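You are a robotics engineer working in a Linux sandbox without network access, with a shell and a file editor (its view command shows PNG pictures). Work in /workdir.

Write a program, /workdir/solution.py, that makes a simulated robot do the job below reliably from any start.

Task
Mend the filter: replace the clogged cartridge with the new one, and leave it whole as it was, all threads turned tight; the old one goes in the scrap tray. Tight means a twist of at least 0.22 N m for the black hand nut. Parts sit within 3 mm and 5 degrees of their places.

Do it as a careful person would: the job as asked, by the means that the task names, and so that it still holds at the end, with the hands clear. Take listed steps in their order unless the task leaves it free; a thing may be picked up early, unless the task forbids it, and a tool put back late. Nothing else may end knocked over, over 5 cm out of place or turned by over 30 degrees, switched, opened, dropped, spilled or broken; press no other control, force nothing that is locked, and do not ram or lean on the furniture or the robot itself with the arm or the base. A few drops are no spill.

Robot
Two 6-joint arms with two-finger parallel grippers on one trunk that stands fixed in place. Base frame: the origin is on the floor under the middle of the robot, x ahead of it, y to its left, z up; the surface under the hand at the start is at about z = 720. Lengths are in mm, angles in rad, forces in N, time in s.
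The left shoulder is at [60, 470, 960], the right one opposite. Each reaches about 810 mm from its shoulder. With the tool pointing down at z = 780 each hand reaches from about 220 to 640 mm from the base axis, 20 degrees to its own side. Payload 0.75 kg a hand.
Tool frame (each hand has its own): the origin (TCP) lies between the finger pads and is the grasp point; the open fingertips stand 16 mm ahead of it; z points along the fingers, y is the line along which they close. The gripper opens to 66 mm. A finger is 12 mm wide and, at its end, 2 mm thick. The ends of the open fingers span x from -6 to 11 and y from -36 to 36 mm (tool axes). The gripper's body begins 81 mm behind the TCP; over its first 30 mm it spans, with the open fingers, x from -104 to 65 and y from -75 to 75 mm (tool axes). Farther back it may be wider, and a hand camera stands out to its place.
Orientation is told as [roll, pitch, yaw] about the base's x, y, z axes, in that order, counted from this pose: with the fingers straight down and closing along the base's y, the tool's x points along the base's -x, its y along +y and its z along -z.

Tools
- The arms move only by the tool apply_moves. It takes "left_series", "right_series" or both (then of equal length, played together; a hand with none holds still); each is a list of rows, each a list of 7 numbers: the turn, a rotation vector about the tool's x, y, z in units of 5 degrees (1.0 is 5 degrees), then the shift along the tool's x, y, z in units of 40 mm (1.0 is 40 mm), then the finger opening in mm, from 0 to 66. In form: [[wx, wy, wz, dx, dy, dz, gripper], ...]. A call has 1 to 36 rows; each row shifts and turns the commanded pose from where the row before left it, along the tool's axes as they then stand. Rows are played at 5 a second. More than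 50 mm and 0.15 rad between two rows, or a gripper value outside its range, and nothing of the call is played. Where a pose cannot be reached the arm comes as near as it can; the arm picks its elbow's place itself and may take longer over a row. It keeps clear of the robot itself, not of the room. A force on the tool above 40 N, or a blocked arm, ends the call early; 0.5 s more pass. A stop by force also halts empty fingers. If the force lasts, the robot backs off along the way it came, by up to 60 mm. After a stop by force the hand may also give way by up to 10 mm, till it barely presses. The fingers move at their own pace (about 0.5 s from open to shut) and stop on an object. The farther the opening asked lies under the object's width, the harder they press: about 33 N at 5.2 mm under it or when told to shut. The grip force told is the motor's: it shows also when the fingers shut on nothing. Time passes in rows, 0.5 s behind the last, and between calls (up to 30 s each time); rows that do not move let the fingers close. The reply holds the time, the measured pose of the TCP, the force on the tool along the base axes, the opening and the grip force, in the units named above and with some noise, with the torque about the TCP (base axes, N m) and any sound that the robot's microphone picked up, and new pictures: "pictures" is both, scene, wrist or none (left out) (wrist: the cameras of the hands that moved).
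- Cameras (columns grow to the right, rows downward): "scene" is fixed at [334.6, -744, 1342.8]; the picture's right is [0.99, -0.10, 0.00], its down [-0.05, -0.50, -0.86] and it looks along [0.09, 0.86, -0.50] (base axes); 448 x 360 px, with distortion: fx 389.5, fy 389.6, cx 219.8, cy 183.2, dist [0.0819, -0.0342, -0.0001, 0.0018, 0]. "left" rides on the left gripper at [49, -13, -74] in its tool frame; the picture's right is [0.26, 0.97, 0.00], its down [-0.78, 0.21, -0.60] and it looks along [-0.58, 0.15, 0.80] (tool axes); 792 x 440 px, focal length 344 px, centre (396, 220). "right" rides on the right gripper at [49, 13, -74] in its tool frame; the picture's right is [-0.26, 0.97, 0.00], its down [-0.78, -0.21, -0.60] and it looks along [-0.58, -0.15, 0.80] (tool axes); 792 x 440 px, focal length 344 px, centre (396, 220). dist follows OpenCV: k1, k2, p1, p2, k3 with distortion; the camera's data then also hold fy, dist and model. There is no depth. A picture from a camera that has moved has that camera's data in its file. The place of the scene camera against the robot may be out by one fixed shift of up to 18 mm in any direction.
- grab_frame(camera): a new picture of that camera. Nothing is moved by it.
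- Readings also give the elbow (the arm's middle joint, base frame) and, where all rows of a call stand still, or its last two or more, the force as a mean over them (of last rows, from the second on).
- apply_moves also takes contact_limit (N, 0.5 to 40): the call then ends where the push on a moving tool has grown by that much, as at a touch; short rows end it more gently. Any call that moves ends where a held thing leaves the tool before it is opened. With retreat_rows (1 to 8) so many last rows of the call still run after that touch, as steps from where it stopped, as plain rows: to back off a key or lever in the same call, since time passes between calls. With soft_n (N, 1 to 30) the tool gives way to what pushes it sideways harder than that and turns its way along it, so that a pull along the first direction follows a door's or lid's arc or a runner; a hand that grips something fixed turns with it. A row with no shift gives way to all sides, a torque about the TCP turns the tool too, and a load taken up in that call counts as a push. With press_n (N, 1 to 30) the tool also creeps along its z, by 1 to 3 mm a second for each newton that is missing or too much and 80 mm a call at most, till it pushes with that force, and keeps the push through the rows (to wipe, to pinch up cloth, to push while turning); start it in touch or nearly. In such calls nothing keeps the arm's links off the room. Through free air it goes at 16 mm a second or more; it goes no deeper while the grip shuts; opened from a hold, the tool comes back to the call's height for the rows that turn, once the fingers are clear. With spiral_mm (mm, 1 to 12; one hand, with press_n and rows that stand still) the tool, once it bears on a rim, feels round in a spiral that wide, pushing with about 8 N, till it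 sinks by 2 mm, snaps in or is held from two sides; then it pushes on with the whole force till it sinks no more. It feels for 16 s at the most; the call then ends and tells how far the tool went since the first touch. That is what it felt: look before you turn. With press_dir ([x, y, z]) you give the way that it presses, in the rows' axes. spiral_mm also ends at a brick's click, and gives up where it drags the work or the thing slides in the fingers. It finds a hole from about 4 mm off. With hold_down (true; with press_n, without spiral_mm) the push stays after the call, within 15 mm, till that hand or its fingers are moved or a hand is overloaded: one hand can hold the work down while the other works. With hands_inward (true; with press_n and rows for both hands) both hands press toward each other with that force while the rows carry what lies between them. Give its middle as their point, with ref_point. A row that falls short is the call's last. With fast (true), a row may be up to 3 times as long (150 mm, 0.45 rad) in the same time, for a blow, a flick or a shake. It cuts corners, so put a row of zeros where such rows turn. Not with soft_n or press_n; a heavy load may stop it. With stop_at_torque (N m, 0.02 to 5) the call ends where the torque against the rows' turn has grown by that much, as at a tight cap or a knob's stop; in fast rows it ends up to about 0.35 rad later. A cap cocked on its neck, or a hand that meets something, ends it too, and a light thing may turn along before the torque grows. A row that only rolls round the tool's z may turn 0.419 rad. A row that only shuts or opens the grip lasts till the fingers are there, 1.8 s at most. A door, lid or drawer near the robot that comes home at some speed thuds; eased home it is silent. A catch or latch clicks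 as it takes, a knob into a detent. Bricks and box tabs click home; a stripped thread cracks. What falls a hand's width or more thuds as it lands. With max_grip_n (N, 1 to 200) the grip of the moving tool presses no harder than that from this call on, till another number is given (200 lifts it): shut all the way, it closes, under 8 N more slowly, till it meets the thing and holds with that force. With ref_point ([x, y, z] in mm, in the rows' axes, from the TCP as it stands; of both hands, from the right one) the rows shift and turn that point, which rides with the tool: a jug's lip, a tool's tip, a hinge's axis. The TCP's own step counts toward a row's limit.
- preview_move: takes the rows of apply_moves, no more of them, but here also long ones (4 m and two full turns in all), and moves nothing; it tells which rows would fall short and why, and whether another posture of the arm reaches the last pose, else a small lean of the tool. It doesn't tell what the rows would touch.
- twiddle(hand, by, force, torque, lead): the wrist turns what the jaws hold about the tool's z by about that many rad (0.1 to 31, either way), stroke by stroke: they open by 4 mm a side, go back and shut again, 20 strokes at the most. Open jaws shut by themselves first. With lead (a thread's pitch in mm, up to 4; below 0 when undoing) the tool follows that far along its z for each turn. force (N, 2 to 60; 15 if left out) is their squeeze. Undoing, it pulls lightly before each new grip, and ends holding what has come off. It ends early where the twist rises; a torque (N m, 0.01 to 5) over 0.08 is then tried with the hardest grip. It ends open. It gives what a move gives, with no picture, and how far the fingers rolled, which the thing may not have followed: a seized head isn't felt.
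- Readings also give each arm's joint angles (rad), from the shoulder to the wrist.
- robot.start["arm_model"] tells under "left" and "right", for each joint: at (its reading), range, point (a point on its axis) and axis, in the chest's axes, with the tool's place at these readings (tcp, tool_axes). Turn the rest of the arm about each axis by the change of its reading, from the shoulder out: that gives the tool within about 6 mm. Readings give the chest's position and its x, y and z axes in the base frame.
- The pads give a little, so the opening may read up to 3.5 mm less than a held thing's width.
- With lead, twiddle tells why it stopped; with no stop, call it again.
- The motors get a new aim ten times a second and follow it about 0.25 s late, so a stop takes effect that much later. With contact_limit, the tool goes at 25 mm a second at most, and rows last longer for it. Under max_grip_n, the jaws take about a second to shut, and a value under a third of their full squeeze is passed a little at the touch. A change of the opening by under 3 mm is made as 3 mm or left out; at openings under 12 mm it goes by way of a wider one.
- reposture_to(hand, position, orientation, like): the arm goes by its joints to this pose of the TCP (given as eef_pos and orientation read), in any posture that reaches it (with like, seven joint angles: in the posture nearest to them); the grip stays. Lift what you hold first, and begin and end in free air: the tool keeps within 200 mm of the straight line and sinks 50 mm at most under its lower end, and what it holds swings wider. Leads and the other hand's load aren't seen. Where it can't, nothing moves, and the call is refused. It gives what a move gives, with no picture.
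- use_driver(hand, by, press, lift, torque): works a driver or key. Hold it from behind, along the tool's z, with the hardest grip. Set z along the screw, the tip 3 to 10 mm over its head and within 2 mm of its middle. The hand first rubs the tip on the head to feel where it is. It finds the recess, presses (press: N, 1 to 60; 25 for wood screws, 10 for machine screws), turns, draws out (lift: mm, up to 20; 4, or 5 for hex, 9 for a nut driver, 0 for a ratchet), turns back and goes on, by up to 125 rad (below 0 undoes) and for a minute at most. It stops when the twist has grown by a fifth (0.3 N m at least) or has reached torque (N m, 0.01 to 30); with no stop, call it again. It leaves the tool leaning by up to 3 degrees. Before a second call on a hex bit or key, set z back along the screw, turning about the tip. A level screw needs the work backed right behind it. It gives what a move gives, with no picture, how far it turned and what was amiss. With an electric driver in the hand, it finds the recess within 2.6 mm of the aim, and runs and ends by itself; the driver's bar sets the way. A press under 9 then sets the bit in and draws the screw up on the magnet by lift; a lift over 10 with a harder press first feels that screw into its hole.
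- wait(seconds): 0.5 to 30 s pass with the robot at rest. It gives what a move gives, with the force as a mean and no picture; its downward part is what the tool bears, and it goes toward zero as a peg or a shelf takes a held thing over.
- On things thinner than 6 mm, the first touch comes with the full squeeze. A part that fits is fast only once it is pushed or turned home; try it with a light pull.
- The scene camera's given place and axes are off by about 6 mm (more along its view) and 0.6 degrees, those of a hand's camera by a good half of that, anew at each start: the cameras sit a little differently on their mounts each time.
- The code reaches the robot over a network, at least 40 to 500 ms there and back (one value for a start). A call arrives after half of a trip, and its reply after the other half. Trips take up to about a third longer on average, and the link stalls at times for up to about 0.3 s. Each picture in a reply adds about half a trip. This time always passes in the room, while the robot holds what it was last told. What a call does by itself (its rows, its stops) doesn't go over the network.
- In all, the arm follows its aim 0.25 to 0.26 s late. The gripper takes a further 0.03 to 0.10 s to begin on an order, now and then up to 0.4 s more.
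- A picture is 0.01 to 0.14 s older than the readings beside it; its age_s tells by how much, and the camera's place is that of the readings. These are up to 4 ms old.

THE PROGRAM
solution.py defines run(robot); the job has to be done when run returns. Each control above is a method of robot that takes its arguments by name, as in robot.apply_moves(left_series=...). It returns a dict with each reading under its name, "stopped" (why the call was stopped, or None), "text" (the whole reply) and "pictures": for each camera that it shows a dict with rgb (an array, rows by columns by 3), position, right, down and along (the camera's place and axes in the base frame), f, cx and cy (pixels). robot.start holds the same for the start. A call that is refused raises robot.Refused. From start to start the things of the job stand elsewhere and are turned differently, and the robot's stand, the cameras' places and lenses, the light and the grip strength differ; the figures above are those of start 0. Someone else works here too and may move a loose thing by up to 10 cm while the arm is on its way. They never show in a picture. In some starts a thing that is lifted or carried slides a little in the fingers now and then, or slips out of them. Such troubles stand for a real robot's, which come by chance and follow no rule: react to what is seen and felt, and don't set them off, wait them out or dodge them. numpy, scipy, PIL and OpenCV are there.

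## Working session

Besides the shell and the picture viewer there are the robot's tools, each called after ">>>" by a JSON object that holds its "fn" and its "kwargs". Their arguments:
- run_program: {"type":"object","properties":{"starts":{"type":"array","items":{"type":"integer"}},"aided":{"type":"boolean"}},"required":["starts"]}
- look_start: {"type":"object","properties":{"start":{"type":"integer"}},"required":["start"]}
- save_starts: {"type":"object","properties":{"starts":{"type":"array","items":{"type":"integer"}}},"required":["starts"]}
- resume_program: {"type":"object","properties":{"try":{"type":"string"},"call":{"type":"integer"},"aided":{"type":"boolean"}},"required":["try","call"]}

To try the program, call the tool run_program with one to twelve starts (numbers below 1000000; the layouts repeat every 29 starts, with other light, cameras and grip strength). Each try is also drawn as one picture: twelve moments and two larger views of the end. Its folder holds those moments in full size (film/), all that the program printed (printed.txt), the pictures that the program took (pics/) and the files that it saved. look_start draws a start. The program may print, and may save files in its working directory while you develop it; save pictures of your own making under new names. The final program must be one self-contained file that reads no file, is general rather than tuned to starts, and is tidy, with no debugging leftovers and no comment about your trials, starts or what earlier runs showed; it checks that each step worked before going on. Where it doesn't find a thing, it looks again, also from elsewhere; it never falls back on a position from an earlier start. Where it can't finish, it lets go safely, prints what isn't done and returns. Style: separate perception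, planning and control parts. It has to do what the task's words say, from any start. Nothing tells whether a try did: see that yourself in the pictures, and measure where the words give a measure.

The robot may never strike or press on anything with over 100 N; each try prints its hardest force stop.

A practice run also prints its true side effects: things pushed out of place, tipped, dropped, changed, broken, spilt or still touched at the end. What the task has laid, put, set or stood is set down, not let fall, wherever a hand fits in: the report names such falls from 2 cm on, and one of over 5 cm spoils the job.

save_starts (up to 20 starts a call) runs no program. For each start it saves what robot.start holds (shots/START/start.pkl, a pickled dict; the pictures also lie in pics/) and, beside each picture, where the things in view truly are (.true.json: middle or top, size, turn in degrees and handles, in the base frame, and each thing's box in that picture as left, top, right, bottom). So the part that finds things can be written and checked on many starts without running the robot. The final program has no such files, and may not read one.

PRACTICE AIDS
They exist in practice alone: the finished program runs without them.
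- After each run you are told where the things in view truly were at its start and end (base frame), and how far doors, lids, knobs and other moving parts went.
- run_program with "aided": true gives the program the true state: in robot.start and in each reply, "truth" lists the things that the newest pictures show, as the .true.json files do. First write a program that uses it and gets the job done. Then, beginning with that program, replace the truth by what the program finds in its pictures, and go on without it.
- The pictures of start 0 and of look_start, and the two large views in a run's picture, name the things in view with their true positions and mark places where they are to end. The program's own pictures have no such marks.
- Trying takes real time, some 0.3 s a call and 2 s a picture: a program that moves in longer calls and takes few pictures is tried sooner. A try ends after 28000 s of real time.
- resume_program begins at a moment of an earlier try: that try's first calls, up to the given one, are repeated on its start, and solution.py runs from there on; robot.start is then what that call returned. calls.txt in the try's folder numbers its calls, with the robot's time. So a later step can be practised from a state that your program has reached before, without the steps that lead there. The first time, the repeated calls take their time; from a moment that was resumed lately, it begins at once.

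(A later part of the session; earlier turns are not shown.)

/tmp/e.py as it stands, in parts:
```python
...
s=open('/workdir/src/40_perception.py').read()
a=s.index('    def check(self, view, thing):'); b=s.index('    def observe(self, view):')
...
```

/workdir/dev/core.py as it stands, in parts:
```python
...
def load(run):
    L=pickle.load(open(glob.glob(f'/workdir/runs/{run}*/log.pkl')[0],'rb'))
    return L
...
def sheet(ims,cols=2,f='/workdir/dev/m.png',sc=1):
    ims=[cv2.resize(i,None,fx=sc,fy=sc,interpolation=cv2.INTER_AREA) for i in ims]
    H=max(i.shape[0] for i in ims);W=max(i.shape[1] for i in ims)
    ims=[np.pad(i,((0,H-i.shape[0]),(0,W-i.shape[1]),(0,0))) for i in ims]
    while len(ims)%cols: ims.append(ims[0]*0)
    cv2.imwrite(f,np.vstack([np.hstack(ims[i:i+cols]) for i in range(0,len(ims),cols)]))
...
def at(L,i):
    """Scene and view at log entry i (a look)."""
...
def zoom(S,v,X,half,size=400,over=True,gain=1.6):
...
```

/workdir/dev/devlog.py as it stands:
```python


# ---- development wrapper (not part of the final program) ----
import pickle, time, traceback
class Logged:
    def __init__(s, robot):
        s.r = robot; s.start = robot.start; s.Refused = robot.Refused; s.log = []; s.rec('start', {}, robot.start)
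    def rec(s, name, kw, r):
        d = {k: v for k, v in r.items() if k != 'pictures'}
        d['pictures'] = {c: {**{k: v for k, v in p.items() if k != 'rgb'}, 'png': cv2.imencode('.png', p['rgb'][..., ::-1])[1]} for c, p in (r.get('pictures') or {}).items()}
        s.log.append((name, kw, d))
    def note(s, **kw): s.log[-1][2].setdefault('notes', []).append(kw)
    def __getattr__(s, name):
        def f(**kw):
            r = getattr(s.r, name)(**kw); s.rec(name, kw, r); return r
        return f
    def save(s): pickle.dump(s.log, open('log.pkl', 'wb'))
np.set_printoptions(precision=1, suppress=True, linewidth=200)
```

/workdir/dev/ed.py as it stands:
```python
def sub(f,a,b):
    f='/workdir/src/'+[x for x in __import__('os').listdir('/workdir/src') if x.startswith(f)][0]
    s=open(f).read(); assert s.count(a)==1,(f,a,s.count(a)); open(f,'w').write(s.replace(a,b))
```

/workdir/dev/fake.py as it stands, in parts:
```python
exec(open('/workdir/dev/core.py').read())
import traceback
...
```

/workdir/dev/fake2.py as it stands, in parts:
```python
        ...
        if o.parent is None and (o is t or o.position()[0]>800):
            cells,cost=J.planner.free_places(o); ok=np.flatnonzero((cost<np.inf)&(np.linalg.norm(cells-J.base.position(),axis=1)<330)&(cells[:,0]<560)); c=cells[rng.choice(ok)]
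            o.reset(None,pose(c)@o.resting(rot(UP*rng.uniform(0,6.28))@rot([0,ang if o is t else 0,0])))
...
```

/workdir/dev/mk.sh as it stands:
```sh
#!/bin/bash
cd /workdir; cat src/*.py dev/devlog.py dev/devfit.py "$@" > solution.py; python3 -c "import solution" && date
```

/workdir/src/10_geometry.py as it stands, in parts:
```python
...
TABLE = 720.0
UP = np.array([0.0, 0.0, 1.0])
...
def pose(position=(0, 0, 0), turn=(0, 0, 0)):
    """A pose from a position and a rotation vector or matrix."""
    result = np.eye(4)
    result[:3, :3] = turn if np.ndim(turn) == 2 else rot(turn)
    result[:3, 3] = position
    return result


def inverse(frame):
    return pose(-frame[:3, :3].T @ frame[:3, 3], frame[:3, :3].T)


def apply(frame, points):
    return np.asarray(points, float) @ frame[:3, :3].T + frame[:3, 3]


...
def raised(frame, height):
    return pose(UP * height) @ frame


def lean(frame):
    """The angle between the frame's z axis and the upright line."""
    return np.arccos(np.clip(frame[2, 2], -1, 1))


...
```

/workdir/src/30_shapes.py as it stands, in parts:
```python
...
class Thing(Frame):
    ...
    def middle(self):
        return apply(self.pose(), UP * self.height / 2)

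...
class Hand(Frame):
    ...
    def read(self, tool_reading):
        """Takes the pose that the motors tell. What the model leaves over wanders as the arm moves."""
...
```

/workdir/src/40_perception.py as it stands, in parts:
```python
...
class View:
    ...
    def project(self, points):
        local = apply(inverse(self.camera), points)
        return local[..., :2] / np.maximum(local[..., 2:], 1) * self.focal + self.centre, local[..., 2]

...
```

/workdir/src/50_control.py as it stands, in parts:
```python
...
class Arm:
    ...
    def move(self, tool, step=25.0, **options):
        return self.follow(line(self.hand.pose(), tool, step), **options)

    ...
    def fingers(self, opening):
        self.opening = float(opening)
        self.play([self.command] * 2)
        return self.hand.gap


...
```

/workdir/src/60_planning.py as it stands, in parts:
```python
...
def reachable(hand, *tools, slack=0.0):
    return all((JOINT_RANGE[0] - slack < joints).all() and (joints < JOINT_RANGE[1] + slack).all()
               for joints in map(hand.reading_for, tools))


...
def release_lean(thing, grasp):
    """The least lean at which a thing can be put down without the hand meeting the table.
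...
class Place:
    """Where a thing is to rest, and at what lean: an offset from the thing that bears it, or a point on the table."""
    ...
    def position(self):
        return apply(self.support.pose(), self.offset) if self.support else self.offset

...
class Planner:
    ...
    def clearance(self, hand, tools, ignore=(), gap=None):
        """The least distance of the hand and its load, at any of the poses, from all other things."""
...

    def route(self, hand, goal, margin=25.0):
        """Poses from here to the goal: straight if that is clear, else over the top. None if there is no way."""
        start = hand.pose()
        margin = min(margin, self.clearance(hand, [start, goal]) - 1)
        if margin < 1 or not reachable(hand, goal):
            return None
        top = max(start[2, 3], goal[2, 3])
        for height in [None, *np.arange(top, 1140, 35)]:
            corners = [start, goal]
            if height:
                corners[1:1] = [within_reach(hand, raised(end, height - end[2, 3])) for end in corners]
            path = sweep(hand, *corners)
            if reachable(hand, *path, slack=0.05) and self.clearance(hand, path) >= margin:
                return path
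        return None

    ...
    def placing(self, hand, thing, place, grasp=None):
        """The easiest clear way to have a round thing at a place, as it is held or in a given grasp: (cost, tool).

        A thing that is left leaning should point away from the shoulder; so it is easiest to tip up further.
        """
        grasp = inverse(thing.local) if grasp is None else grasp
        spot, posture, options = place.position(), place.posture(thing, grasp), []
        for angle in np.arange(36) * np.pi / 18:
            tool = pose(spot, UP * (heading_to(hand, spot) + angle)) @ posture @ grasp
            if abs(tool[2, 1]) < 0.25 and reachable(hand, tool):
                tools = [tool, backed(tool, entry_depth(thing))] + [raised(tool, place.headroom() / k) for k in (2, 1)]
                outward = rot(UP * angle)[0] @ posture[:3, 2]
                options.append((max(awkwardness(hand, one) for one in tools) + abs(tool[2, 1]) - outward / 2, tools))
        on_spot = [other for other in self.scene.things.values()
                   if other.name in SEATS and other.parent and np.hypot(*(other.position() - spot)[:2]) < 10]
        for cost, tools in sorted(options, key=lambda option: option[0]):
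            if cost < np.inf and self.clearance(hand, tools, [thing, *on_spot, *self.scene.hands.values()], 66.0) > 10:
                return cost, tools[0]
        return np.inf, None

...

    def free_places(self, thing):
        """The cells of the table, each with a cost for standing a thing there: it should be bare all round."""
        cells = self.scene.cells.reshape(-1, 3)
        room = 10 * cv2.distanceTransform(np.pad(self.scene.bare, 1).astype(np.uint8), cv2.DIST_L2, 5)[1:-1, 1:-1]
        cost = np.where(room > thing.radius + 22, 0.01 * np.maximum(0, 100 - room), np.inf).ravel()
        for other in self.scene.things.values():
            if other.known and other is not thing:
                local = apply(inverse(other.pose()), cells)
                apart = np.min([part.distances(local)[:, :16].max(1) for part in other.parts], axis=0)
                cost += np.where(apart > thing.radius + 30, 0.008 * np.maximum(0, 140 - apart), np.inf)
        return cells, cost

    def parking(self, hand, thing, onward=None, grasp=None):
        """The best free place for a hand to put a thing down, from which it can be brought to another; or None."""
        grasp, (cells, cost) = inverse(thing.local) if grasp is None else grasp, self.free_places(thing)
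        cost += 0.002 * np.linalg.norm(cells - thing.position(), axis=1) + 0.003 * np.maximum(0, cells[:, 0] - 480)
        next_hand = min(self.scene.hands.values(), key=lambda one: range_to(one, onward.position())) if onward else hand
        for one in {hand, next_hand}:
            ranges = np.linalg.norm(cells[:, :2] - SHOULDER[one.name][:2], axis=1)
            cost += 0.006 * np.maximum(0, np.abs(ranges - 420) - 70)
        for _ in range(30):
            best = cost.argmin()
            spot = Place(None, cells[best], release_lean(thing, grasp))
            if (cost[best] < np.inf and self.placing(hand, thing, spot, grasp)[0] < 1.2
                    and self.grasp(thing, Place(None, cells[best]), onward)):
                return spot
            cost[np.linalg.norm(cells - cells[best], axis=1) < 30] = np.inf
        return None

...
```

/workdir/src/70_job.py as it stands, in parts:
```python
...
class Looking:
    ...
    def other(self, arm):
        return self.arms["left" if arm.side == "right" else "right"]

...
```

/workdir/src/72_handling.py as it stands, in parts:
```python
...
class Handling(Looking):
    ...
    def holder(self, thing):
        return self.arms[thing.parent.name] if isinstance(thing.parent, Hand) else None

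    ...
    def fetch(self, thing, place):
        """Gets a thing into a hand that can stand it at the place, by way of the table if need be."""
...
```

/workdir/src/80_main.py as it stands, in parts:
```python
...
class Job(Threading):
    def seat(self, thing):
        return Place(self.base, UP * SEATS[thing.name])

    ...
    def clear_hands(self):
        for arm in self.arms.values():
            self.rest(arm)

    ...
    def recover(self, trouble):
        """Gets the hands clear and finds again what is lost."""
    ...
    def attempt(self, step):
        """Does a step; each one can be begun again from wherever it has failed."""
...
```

```bash
cd /workdir && export OMP_NUM_THREADS=1 && python3 - <<'E'
exec(open('/workdir/dev/ed.py').read())
sub('60','''        grasp, (cells, cost) = inverse(thing.local) if grasp is None else grasp, self.free_places(thing)
''','''        grasp = inverse(thing.local) if grasp is None else grasp
        leaning = release_lean(thing, grasp)
        onward = None if leaning else onward
        cells, cost = self.free_places(thing)
''')
sub('60','Place(None, cells[best], release_lean(thing, grasp))','Place(None, cells[best], leaning)')
E
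(python3 dev/fake3.py 1 25 12 18 > /tmp/f1.txt 2>&1 &  python3 dev/fake3.py 2 25 2 3 13 19 23 24 > /tmp/f2.txt 2>&1; wait); cat /tmp/f1.txt /tmp/f2.txt | sed "s/'//g" | cut -c1-330
```

```text
  tipping [340. -40. 733.] h-139 [r t0.60 c10, P1] [0.78, 1.08, 1.0, 0.54, 1.39, 0.93] 
  no route [0.62, -0.47, 2.03, -0.0, 1.37, 0.0] [0.69, 1.05, 0.76, 0.51, 1.65, 0.99] 168.53094791213448 26.565389825654904 True
13 nut 3.1 [340. -40.] h-139 FAIL the right hand has no free way  cpu 1
  tipping [ 520.  -100.   741.9] h68 [r t0.30 c16, P1] [0.65, 1.05, 0.96, 0.2, 0.89, -0.66] 
  tipping [ 400.  -380.   741.9] h54 [r t0.75 c-58, r t0.60 c-59, r t0.45 c-47, r t0.75 c-50, r t0.60 c-28, r t0.30 c-28, r t0.45 c-20, r t0.30 c-4, r t0.00 c5, r t0.15 c-11, r t0.15 c17, P1] [0.25, 0.49, 2.11, 0.23, 0.44, -0.91] 
  tipping [ 390.  -380.   741.9] h15 [r t0.75 c-8, r t0.60 c-8, r t0.45 c-8, r t0.30 c-8, r t0.00 c2, r t0.15 c-4, r t0.15 c10, P1] [0.27, 0.47, 2.15, 0.0, 0.37, -0.0] 
  tipping [ 390.  -380.   741.9] h15 [r t0.75 c-8, r t0.60 c-8, r t0.45 c-8, r t0.30 c-8, r t0.00 c2, r t0.15 c-4, r t0.15 c10, P1] [0.27, 0.47, 2.15, -0.0, 0.37, 0.0] 
  tipping [ 390.  -380.   741.9] h15 [r t0.75 c-8, r t0.60 c-8, r t0.45 c-8, r t0.30 c-8, r t0.00 c2, r t0.15 c-4, r t0.15 c10, P1] [0.27, 0.47, 2.15, 0.0, 0.37, -0.0] 
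  tipping [ 390.  -380.   741.9] h15 [r t0.75 c-8, r t0.60 c-8, r t0.45 c-8, r t0.30 c-8, r t0.00 c2, r t0.15 c-4, r t0.15 c10, P1] [0.27, 0.47, 2.15, 0.0, 0.37, -0.0] 
4 new 1.6 [ 520. -100.] h68 FAIL the place for the new cartridge cannot be reached new r0.30 ->(371,-420,l1.6,t0.30) new r0.15 ->(341,-393,l1.6,t0.15) new r0.15 ->(341,-393,l1.6,t0.15) new r0.15 ->(341,-393,l1.6,t0.15) new r0.15 ->(341,-393,l1.6,t0.15) new r0.15 ->(341,-393,l1.6,t0.15) cpu 3
  tipping [520.  30. 733.] h-97 [r t0.60 c-36, l t0.60 c9, P1] [-0.79, 0.93, 1.31, 0.23, 0.32, -0.33] 
  tipping [400.  120.  738.6] h14 [l t0.30 c16, P1] [-0.69, 0.92, 1.23, -0.26, 1.19, -0.81] 
  tipping [390.  120.  735.5] h-76 [l t0.30 c18, P1] [-0.88, 0.96, 1.13, 0.14, 1.32, 0.41] 
9 nut 3.1 [520.  30.] h-97 ok nut l0.60 ->(387,116,l1.7,t0.79) nut l0.30 ->(387,130,l1.0,t0.45) nut l0.30 ->(330,30,l0.0,t0.70) nut r0.00 cpu 3
  tipping [ 520.  -150.   741.9] h-157 [r t0.45 c-38, r t0.30 c-27, r t0.45 c-48, r t0.30 c-39, r t0.00 c-11, r t0.15 c-11, r t0.15 c1, r t0.00 c-15, r t0.15 c-27] None [(bas, [348.0, 6.0]), (hou, [410.0, -210.0]), (nut, [420.0, 110.0]), (new, [566.0, -131.0]), (tra, [560.0, 190.0])]
28 new 1.6 [ 520. -150.] h-157 FAIL the new cartridge cannot be reached  cpu 0
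  tipping [ 490.  -160.   741.9] h157 [r t0.75 c-6, r t0.60 c-6, r t0.60 c-6, r t0.45 c-6, r t0.45 c-6, r t0.75 c-12, r t0.30 c-6, r t0.30 c-6, r t0.00 c-1, r t0.15 c1, r t0.00 c-6, r t0.15 c-4, r t0.15 c-6, r t0.15 c-4, r t0.30 c2, r t0.30 c2, r t0.45 c2, r t0.45 c5] None [(bas, [370.0, -190.0]), (hou, [530.0, -330.0]), (nut, [
13 new 1.6 [ 490. -160.] h157 FAIL the new cartridge cannot be reached  cpu 0
  tipping [540.    0.  749.8] h-146 [r t0.60 c-35, r t0.45 c-21, r t0.60 c-57, r t0.45 c-52] None [(bas, [392.0, -69.0]), (hou, [589.0, 32.0]), (nut, [450.0, 240.0]), (tra, [560.0, 140.0])]
25 hou 1.6 [540.   0.] h-146 FAIL the housing cannot be reached  cpu 0
  tipping [ 530.  -280.   741.9] h175 [r t0.45 c-20, r t0.30 c-9, r t0.45 c-25, r t0.60 c-25, r t0.30 c-25, r t0.75 c-25, r t0.60 c-25, r t0.75 c-25, r t0.00 c18, P1] [0.41, 0.78, 1.49, 0.0, 0.88, 0.48] 
  tipping [ 520.  -240.   741.9] h46 [r t0.00 c24, P1] [0.48, 0.94, 1.14, 0.0, 1.06, -0.33] 
  tipping [ 510.  -250.   741.9] h26 [r t0.00 c24, P1] [0.45, 0.9, 1.23, 0.0, 1.02, 0.0] 
  tipping [ 500.  -260.   741.9] h25 [r t0.30 c24, P1] [0.45, 1.1, 0.86, -0.0, 1.49, -0.0] 
3 new 1.6 [ 530. -280.] h175 ok new r0.00 ->(485,-276,l1.6,t0.00) new r0.00 ->(465,-271,l1.6,t0.00) new r0.00 ->(454,-281,l1.6,t0.00) new r0.30 ->(499,-259,l0.0,t1.27) new r0.15 cpu 2
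  tipping [460.   50.  749.8] h-178 [l t0.60 c-1, l t0.75 c-2, l t0.60 c-1, l t0.45 c-1, l t0.45 c-1, l t0.75 c-2, l t0.30 c-1, l t0.30 c-1, l t0.00 c-0, l t0.15 c-1, l t0.00 c-1, l t0.15 c-1, l t0.15 c4, l t0.15 c-1] None [(bas, [377.0, -48.0]), (hou, [519.0, 51.0]), (nut, [550.0, -240.0]), (tra, [560.0, 240.0])]
19 hou 1.6 [460.  50.] h-178 FAIL the housing cannot be reached  cpu 0
```

```bash
cd /workdir && export OMP_NUM_THREADS=1 && python3 - <<'E'
exec(open('/workdir/dev/ed.py').read())
sub('60','''    def route(self, hand, goal, margin=25.0):''','''    def route(self, hand, goal):''')
sub('60','''        margin = min(margin, self.clearance(hand, [start, goal]) - 1)
        if margin < 1 or not reachable(hand, goal):
            return None
        top = max(start[2, 3], goal[2, 3])
        for height in [None, *np.arange(top, 1140, 35)]:
''','''        at_ends, top = self.clearance(hand, [start, goal]) - 1, max(start[2, 3], goal[2, 3])
        if at_ends < 1 or not reachable(hand, goal):
            return None
        for margin, height in product((min(25, at_ends), min(10, at_ends / 2)), [None, *np.arange(top, 1140, 35)]):
''')
sub('60','''    def free_places(self, thing):''','''    def free_places(self, thing, leaning=0.0):''')
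sub('60','''        cells = self.scene.cells.reshape(-1, 3)
        room = 10 * cv2.distanceTransform(np.pad(self.scene.bare, 1).astype(np.uint8), cv2.DIST_L2, 5)[1:-1, 1:-1]
''','''        cells, overhang = self.scene.cells.reshape(-1, 3), 0.4 * thing.height * np.sin(leaning)
        bare = np.pad(self.scene.bare, 1).astype(np.uint8)
        room = 10 * cv2.distanceTransform(bare, cv2.DIST_L2, 5)[1:-1, 1:-1] - overhang
''')
sub('60','for part in other.parts], axis=0)\n','for part in other.parts], axis=0) - overhang\n')
sub('60','cells, cost = self.free_places(thing)','cells, cost = self.free_places(thing, leaning)')
E
sed -i 's/cells,cost=J.planner.free_places(o)/cells,cost=J.planner.free_places(o,1.57*(o is t))/' dev/fake2.py
(python3 dev/fake2.py 1 20 > /tmp/f1.txt 2>&1 &  python3 dev/fake2.py 2 20 > /tmp/f2.txt 2>&1; wait); grep -c ok /tmp/f1.txt /tmp/f2.txt;  cat /tmp/f1.txt /tmp/f2.txt | grep -v " ok " | sed 's/->([-0-9]*,[-0-9]*,/>(/g; s/nut r/r/g; s/nut l/l/g' | cut -c1-170
python3 dev/tr.py 034_start10 300 306 | cut -c1-100; grep -n "^ *30[0-6]" runs/034_start10/calls.txt | cut -c1-80
```

```text
/tmp/f1.txt:16
/tmp/f2.txt:18
7 nut 3.1 [ 530. -200.] h152 FAIL the nut cannot be reached r0.60 >(l1.7,t0.79) r0.30 >(l1.0,t0.45) r0.30 >(l0.0,t0.70) cpu 22
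24 nut 1.0 [ 350. -240.] h48 FAIL the nut cannot be reached r0.30 >(l0.0,t0.70) cpu 24
25 nut 1.6 [520. -20.] h-89 FAIL the nut cannot be reached  cpu 0
4 new 1.6 [ 530. -130.] h68 FAIL the new cartridge cannot be reached  cpu 0
19 nut 1.6 [390. 180.] h140 FAIL the nut cannot be reached l0.15 >(l1.0,t0.42) l0.45 >(l0.0,t0.55) cpu 20
16 nut 3.1 [ 490. -220.] h13 FAIL the nut cannot be reached r0.60 >(l1.7,t0.79) r0.30 >(l1.0,t0.45) r0.30 >(l0.0,t0.70) cpu 20
300 r n12 roll 0.38 g66 pos [269.4 -318.7 1060.3] F [0 -1 -0.] Tz 0.05 q5 0.07 gap 65.8 
301 l n12 roll -0.01 g66 pos [240.6 194.3 1081.2] F [-3 5 -5.] Tz -0.05 q5 0.15 gap 66.1 
302 look l rod [389.5 84.4 720 ] y-65 t0 N [400 291 733.] y-7 t0 H [390 85 805.] y-66 t0 est [390.7 
303 reposture_to
304 l n16 roll -0.41 g66 pos [399.6 291 840.6] F [-3 1 -1.] Tz 0.06 q5 0.04 gap 66.1 
305 look l rod [389.5 84.4 720 ] y-65 t0 N [400 291 733.] y-7 t0 H [390 85 805.] y-66 t0 est [396.2 
300:300 590.6 s apply_moves
301:301 593.8 s apply_moves
302:302 594.1 s grab_frame
303:303 596.3 s reposture_to
304:304 600.4 s apply_moves
305:305 600.6 s grab_frame
306:306 603.4 s apply_moves
```

```bash
cd /workdir && export OMP_NUM_THREADS=1 && python3 dev/snap.py 034_start10 302 && cat > dev/exp.py <<'E'
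def tr(J,word):
    for k in range(len(J.rig.robot.log)-1,0,-1):
        for t in J.rig.robot.log[k][2].get('truth') or []:
            if word in t['name'] and 'centre' in t: return '%s t%s'%(t['centre'],t.get('tilt'))
_lg=Handling.let_go
def _let(s,arm,thing):
    try: _lg(s,arm,thing)
    finally: print('The put #%d tilt %.2f: est %s %.0f true %s'%(len(s.rig.robot.log),np.pi-lean(arm.hand.pose()),thing.middle(),np.degrees(lean(thing.pose())),tr(s,WORD)))
Handling.let_go=_let
_gr=Handling.grip
def _grip(s,arm,thing):
    if thing.parent is None: print('The grip #%d tilt %.2f: est %s %.0f true %s'%(len(s.rig.robot.log),np.pi-lean(arm.hand.pose()),thing.middle(),np.degrees(lean(thing.pose())),tr(s,WORD)))
    _gr(s,arm,thing)
Handling.grip=_grip
def cycle(J,t,heights,tilt=0):
    for h in heights:
        J.attempt(lambda: J.fetch(t,J.seat(t))); a=J.holder(t)
        a.move(raised(a.hand.pose(),TABLE+h-t.position()[2])@pose(turn=[0,tilt,0])); print('The DROP',h)
        try: a.fingers(66); a.fingers(0)
        except Lost as e: J.recover(e)
WORD='nut'
def resumed(J):
    J.first_turn=J.base.pose()[:3,:3]; J.needed=[J.base,J.housing,J.nut,J.new]
    try:
        cycle(J,J.nut,(43,100,70,100)); J.attempt(J.fit_nut); J.clear_hands()
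    except Trouble as e: print('Not',e)
E
dev/mk.sh dev/snapdata.py dev/full.py dev/exp.py
```

```text
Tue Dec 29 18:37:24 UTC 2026
```

>>> {"fn": "resume_program", "kwargs": {"try": "034_start10", "call": 301, "aided": true}}

```text
start 10: the program ran to its end; ended at 1157 s after 248 calls; force stops 0; side effects: none; picture: runs/036_start10/film.png
truly, at the start (base frame, mm): water filter base middle [414.0, 44.0, 797.0], turned -68.0 degrees; new cartridge middle [599.0, -105.0, 770.0], turned 66.0 degrees; clear filter housing middle [390.0, 81.0, 805.0], turned -68.0 degrees; black hand nut middle [390.0, 81.0, 877.0], turned -68.0 degrees; clogged cartridge middle [390.0, 81.0, 804.0], turned -68.0 degrees; filter scrap top [610.0, 140.0, 724.0], turned -87.0 degrees; scrap tray middle [610.0, 140.0, 737.0], turned -87.0 degrees
truly, at the end (base frame, mm): water filter base middle [415.0, 50.0, 797.0], turned -66.0 degrees; new cartridge middle [389.0, 85.0, 804.0], turned 94.0 degrees; clear filter housing middle [389.0, 86.0, 805.0], turned -67.0 degrees; black hand nut middle [389.0, 86.0, 877.0], turned -102.0 degrees; clogged cartridge middle [612.0, 139.0, 774.0], turned -51.0 degrees; filter scrap top [610.0, 140.0, 724.0], turned -87.0 degrees
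settles [23  3  0  1  0  3] calls 249 t 1156.6
The grip #8 tilt 0.00: est [402.4 289.9 733. ] 0 true [400.0, 291.0, 733.0] t0 | The DROP 43 | The grip #34 tilt 0.00: est [398.9 284.8 733. ] 0 true [396.0, 286.0, 733.0] t0 | The DROP 100 | The grip #54 tilt 0.00: est [412.7 285.9 733. ] 0 true [410.0, 287.0, 733.0] t0 | The DROP 70 | The grip #74 tilt 0.75: est [343.9 300.8 733.2] 179 true [341.0, 302.0, 733.0] t180 | The put #90 tilt 0.61: est [413.  297.5 738.3] 88 true [411.0, 298.0, 739.0] t90 | The grip #98 tilt 0.75: est [413.1 298.1 738.1] 90 true [411.0, 298.0, 739.0] t90 | The put #117 tilt 0.83: est [404.3 288.7 733. ] 0 true [402.0, 289.0, 733.0] t0 | The grip #124 tilt 0.00: est [404.3 288.6 733. ] 0 true [402.0, 289.0, 733.0] t0 | The DROP 100 | The grip #144 tilt 0.00: est [411.  288.1 733. ] 0 true [409.0, 288.0, 733.0] t0 | < height_over -0.7 | #239 twist 0.39 | #240 twist 0.50 | The put #246 tilt 0.01: est [391.   84.5 877.2] 0 true [389.0, 86.0, 877.0] t0
AT ['#13', '#39', '#59', '#129']
```

View /workdir/runs/036_start10/film.png

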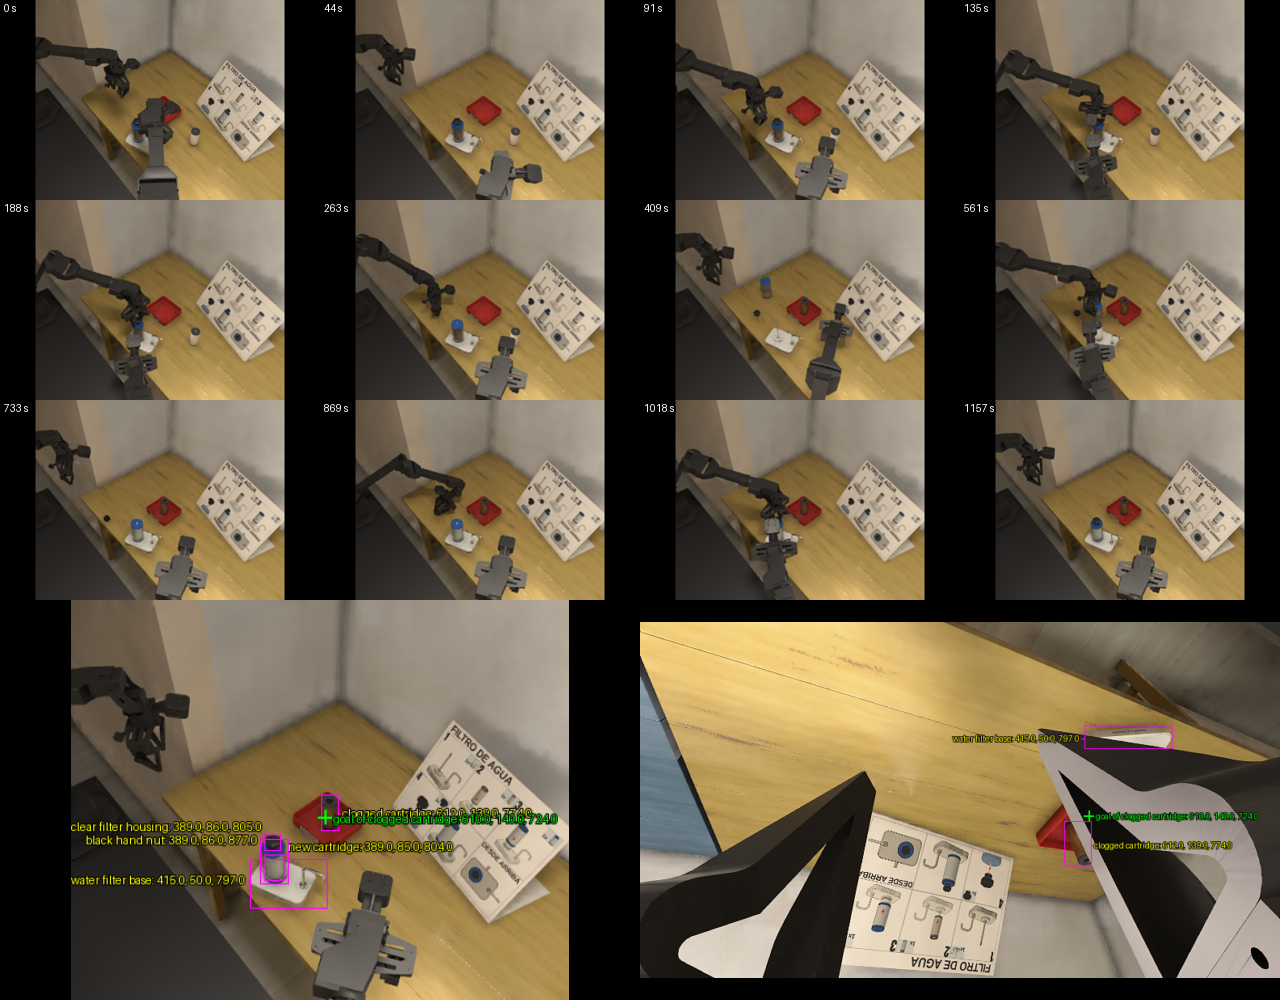

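```bash
cd /workdir && export OMP_NUM_THREADS=1 && grep -n -B4 -m1 "take new" runs/035_start1032/trace.txt | cut -c1-120; grep -n -B4 -m1 "take new" runs/035_start1036/trace.txt | cut -c1-120
```

```text
74-#187 l old 189 0.66 0.5 | old NO 188 0.77 0.3 | old NO 188 0.76 2.1 | old NO 154 0.41 0.1 | old NO 161 0.39 0.1 | old
75-#191 lower  -> True [511.4 138.7 800.9] Fz 0.2 Tz -0.06 gap 42.9 q5 1.909 
76-#191 t352 > let_go left old cartridge
77-#195 l base 35 0.93 0.5 | hous 51 0.47 0.6 | hous NO 50 0.32 1.0 | tray 256 0.84 2.3
78:#195 t356 > take new cartridge 
73-#173 l old 261 0.83 0.3 | tray 74 1.00 1.1   [old  [131.  242.2  48.5] lean 0.2]
74-#178 lower  -> True [559.3 298.9 803.8] Fz -3.0 Tz -0.05 gap 43.2 q5 0.104 
75-#178 t326 > let_go left old cartridge
76-#182 l tray 277 0.93 1.1
77:#182 t330 > take new cartridge 
```

```bash
cd /workdir && export OMP_NUM_THREADS=1 && python3 dev/snap.py 035_start1036 182 && python3 - <<'E'
s=open('dev/exp.py').read()
s=s[:s.index("WORD='nut'")]+'''WORD='new'
def resumed(J):
    global WORD
    J.first_turn=J.base.pose()[:3,:3]; J.needed=[J.base,J.housing,J.nut,J.new]
    try:
        cycle(J,J.new,(20,),0.55); J.attempt(J.fit_new); WORD='housing'
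        cycle(J,J.housing,(20,),-0.6); J.attempt(J.fit_housing); WORD='nut'
        cycle(J,J.nut,(20,),0.7); J.attempt(J.fit_nut); J.clear_hands()
    except Trouble as e: print('Not',e)
'''
open('dev/exp.py','w').write(s)
E
dev/mk.sh dev/snapdata.py dev/full.py dev/exp.py
```

```text
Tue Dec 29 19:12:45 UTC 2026
```

>>> {"fn": "resume_program", "kwargs": {"try": "035_start1036", "call": 181, "aided": true}}

```text
start 1036: the program ran to its end; ended at 532 s after 124 calls; force stops 0; side effects: filter housing is still touched; picture: runs/037_start1036/film.png
truly, at the start (base frame, mm): water filter base middle [406.0, 13.0, 797.0], turned -126.0 degrees; new cartridge middle [532.0, -149.0, 770.0], turned -138.0 degrees; clear filter housing middle [423.0, 53.0, 805.0], turned -126.0 degrees; black hand nut middle [423.0, 53.0, 877.0], turned -126.0 degrees; clogged cartridge middle [423.0, 53.0, 804.0], turned -126.0 degrees; filter scrap top [560.0, 290.0, 724.0], turned -87.0 degrees
truly, at the end (base frame, mm): water filter base middle [410.0, 10.0, 797.0], turned -122.0 degrees; new cartridge middle [425.0, 51.0, 804.0], turned -151.0 degrees; clear filter housing middle [360.0, 372.0, 824.0], turned -99.0 degrees; black hand nut middle [355.0, 242.0, 733.0], turned -94.0 degrees; clogged cartridge middle [562.0, 290.0, 774.0], turned -77.0 degrees; filter scrap top [560.0, 290.0, 724.0], turned -87.0 degrees; scrap tray middle [560.0, 290.0, 737.0], turned -87.0 degrees
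settles [11  4  1  1] calls 125 t 531.6
The grip #9 tilt 0.60: est [ 536.4 -141.3  770. ] 0 true [532.0, -149.0, 770.0] t0 | The DROP 20 | The grip #29 tilt 0.45: est [ 561.6 -121.6  741.8] 91 true [558.0, -130.0, 742.0] t90 | The put #45 tilt 0.45: est [ 423.5 -234.   742.5] 90 true [421.0, -238.0, 742.0] t90 | The grip #54 tilt 0.45: est [ 423.9 -233.7  742.6] 90 true [421.0, -238.0, 742.0] t90 | The put #69 tilt 1.06: est [ 360.9 -211.1  770. ] 0 true [356.0, -212.0, 770.0] t0 | The grip #79 tilt 0.60: est [ 360.3 -210.2  770. ] 0 true [356.0, -212.0, 770.0] t0 | < height_over 0.09 | The put #112 tilt 0.60: est [424.4  55.  804.1] 0 true [425.0, 51.0, 804.0] t0 | The grip #122 tilt 0.15: est [354.3 377.2 779. ] 0 true [359.0, 373.0, 779.0] t0 | Not a pose is out of the left arm's reach
AT ['#14']
```

```bash
cd /workdir && export OMP_NUM_THREADS=1 && grep -n -B2 -m1 "take housing" runs/037_start1036/trace.txt | cut -c1-120; sed -n '181,183p;290,294p' runs/037_start1036/calls.txt; python3 dev/snap.py 037_start1036 111 && sed -i "s/cycle(J,J.new,(20,),0.55); J.attempt(J.fit_new); WORD/WORD/; s/(20,),-0.6)/(20,),0.65)/" dev/exp.py && sed -i "s/^        a.move(raised(a.hand.pose(),TABLE+h-t.position()\[2\])@pose(turn=\[0,tilt,0\]))/        T=raised(a.hand.pose(),TABLE+h-t.position()[2]); a.move([T@pose(turn=w) for w in ([0,tilt,0],[0,-tilt,0],[tilt,0,0]) if reachable(a.hand,T@pose(turn=w))][0])/" dev/exp.py && grep -c "for w in" dev/exp.py && dev/mk.sh dev/snapdata.py dev/full.py dev/exp.py
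```

```text
75-#111 r base 234 0.88 0.7 | hous 28 0.94 0.5 | nut 66 0.89 0.9 | tray 86 0.93 2.4
76-The put #112 tilt 0.60: est [424.4  55.  804.1] 0 true [425.0, 51.0, 804.0] t0
77:#111 t509 > take housing 
181 330.1 s apply_moves
182 334.4 s apply_moves
183 335.2 s reposture_to
290 506.7 s apply_moves
291 508.8 s apply_moves
292 508.9 s grab_frame
293 514.2 s apply_moves
294 515.1 s reposture_to
1
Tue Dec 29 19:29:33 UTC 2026
```

>>> {"fn": "resume_program", "kwargs": {"try": "037_start1036", "call": 291, "aided": true}}

```text
start 1036: the program ran to its end; ended at 1238 s after 490 calls; force stops 0; side effects: filter housing is still touched; picture: runs/038_start1036/film.png
truly, at the start (base frame, mm): water filter base middle [406.0, 13.0, 797.0], turned -126.0 degrees; new cartridge middle [532.0, -149.0, 770.0], turned -138.0 degrees; clear filter housing middle [423.0, 53.0, 805.0], turned -126.0 degrees; black hand nut middle [423.0, 53.0, 877.0], turned -126.0 degrees; clogged cartridge middle [423.0, 53.0, 804.0], turned -126.0 degrees; filter scrap top [560.0, 290.0, 724.0], turned -87.0 degrees
truly, at the end (base frame, mm): water filter base middle [410.0, 9.0, 797.0], turned -122.0 degrees; new cartridge middle [424.0, 50.0, 804.0], turned -148.0 degrees; clear filter housing middle [426.0, 43.0, 933.0], turned -153.0 degrees; black hand nut middle [355.0, 242.0, 733.0], turned -94.0 degrees; clogged cartridge middle [562.0, 290.0, 774.0], turned -77.0 degrees; filter scrap top [560.0, 290.0, 724.0], turned -87.0 degrees; scrap tray middle [560.0, 290.0, 737.0], turned -87.0 degrees; leaflet middle [823.0, 13.0, 853.0], turned -94.0 degrees
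settles [14 18 12  3  2  2] calls 491 t 1236.7
The grip #10 tilt 0.14: est [354.3 377.2 779. ] 0 true [359.0, 373.0, 779.0] t0 | The DROP 20 | The grip #32 tilt 0.00: est [370.2 340.3 749.5] 89 true [373.0, 337.0, 750.0] t90 | The put #47 tilt 0.01: est [362.4 369.1 749.7] 90 true [368.0, 365.0, 750.0] t90 | Trouble: the housing is not seen | The grip #62 tilt 0.30: est [362.6 369.6 750.3] 91 true [368.0, 365.0, 750.0] t90 | The put #78 tilt 1.32: est [320.9 370.8 779. ] 0 true [339.0, 374.0, 783.0] t172 | Trouble: the housing is not seen | The grip #97 tilt 0.15: est [325.1 375.3 779. ] 0 true [339.0, 374.0, 783.0] t172 | < height_over 107. | < height_over 107. | < height_over 107. | < height_over 127. | < height_over 127. | < height_over 127. | < height_over 106. | < height_over 127. | < height_over 126. | < height_over 126. | Trouble: the housing does not go home | < height_over 126. | < height_over 126. | < height_over 126. | < height_over 127. | < height_over 126. | < height_over 126. | < height_over 104. | < height_over 125. | < height_over 125. | < height_over 125. | Trouble: the housing does not go home | < height_over 126. | < height_over 127. | < height_over 126. | < height_over 124. | < height_over 125. | < height_over 126. | < height_over 103. | < height_over 126. | < height_over 126. | < height_over 126. | Trouble: the housing does not go home | Not the housing does not go home
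AT ['#15', '#46', '#82', '#226', '#338']
```

```bash
cd /workdir && export OMP_NUM_THREADS=1 && grep -E "^#[0-9]+ [lr] " runs/038_start1036/trace.txt | cut -c1-7 | head -24 | tr '\n' ' ' ; cat > dev/w2.py <<'E'
exec(open('/workdir/dev/core.py').read())
L=load(sys.argv[1]); ims=[]
for i in map(int,sys.argv[3:]):
    S,v=at(L,i); t=[t for k,t in S.things.items() if k.startswith(sys.argv[2])][0]
    im=zoom(S,v,t.middle(),t.height*.6+20,300,False,1.3); c,z=v.project(np.array([t.middle(),apply(t.pose(),UP*t.height)])); s=150/int((t.height*.6+20)*v.focal/z[0]); p=150-(c[1]-c[0])*s
    cv2.circle(im,tuple(np.int32(p)),3,(0,0,255),-1); cv2.putText(im,str(i),(3,14),0,.5,(0,0,255),1); ims.append(im)
sheet(ims,cols=4)
E
python3 dev/w2.py 038_start1036 hous $(grep -E "^#[0-9]+ [lr] " runs/038_start1036/trace.txt | sed 's/#\([0-9]*\).*/\1/' | awk '$1>16 && $1<100' | head -16)
```

```text
#4 l ba #6 l ho #12 l h #22 l n #25 l h #27 l h #34 l h #36 l b #38 l h #46 l h #53 l n #56 l h #58 l h #64 l h #66 l h #68 l h #77 l h #80 l h #82 l h #89 l n #92 l h #94 l h #99 l h #102 l  
```

View /workdir/dev/m.png

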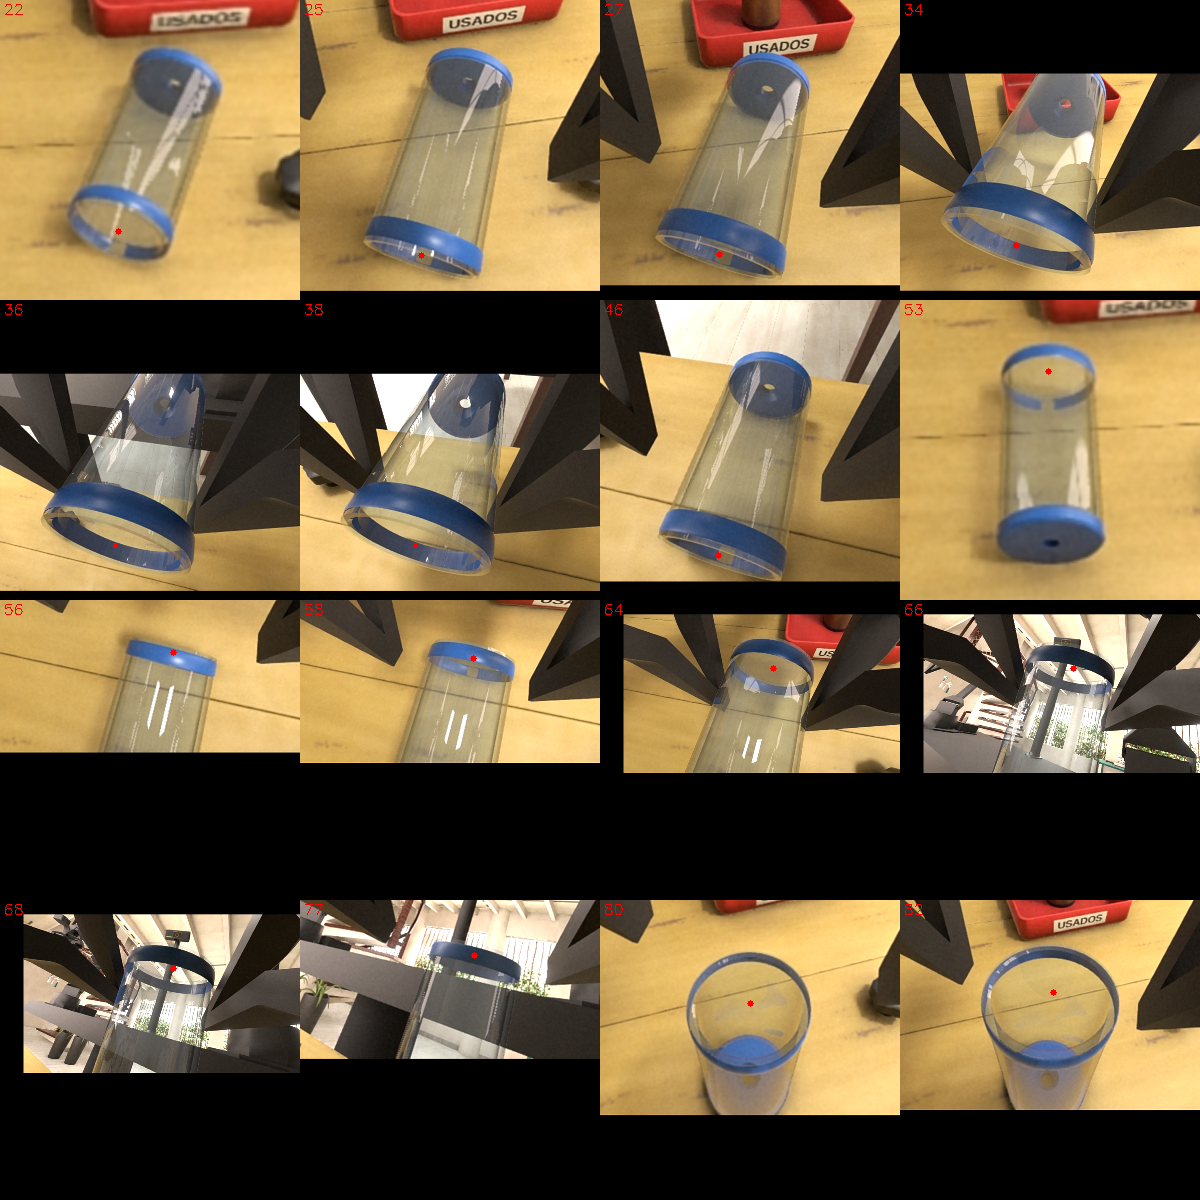

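```bash
cd /workdir; wc -l src/*.py; ls runs | tail -20; cat dev/mk.sh
```

```text
  129 src/10_geometry.py
  106 src/20_estimation.py
  188 src/30_shapes.py
  412 src/40_perception.py
  211 src/50_control.py
  319 src/60_planning.py
   99 src/70_job.py
  226 src/72_handling.py
  153 src/74_threading.py
  122 src/80_main.py
 1965 total
032_start1025
033_start10
033_start2
033_start8
034_start10
035_start1026
035_start1028
035_start1029
035_start1031
035_start1032
035_start1033
035_start1034
035_start1035
035_start1036
035_start1038
035_start1039
035_start1042
036_start10
037_start1036
038_start1036
#!/bin/bash
cd /workdir; cat src/*.py dev/devlog.py dev/devfit.py "$@" > solution.py; python3 -c "import solution" && date
```

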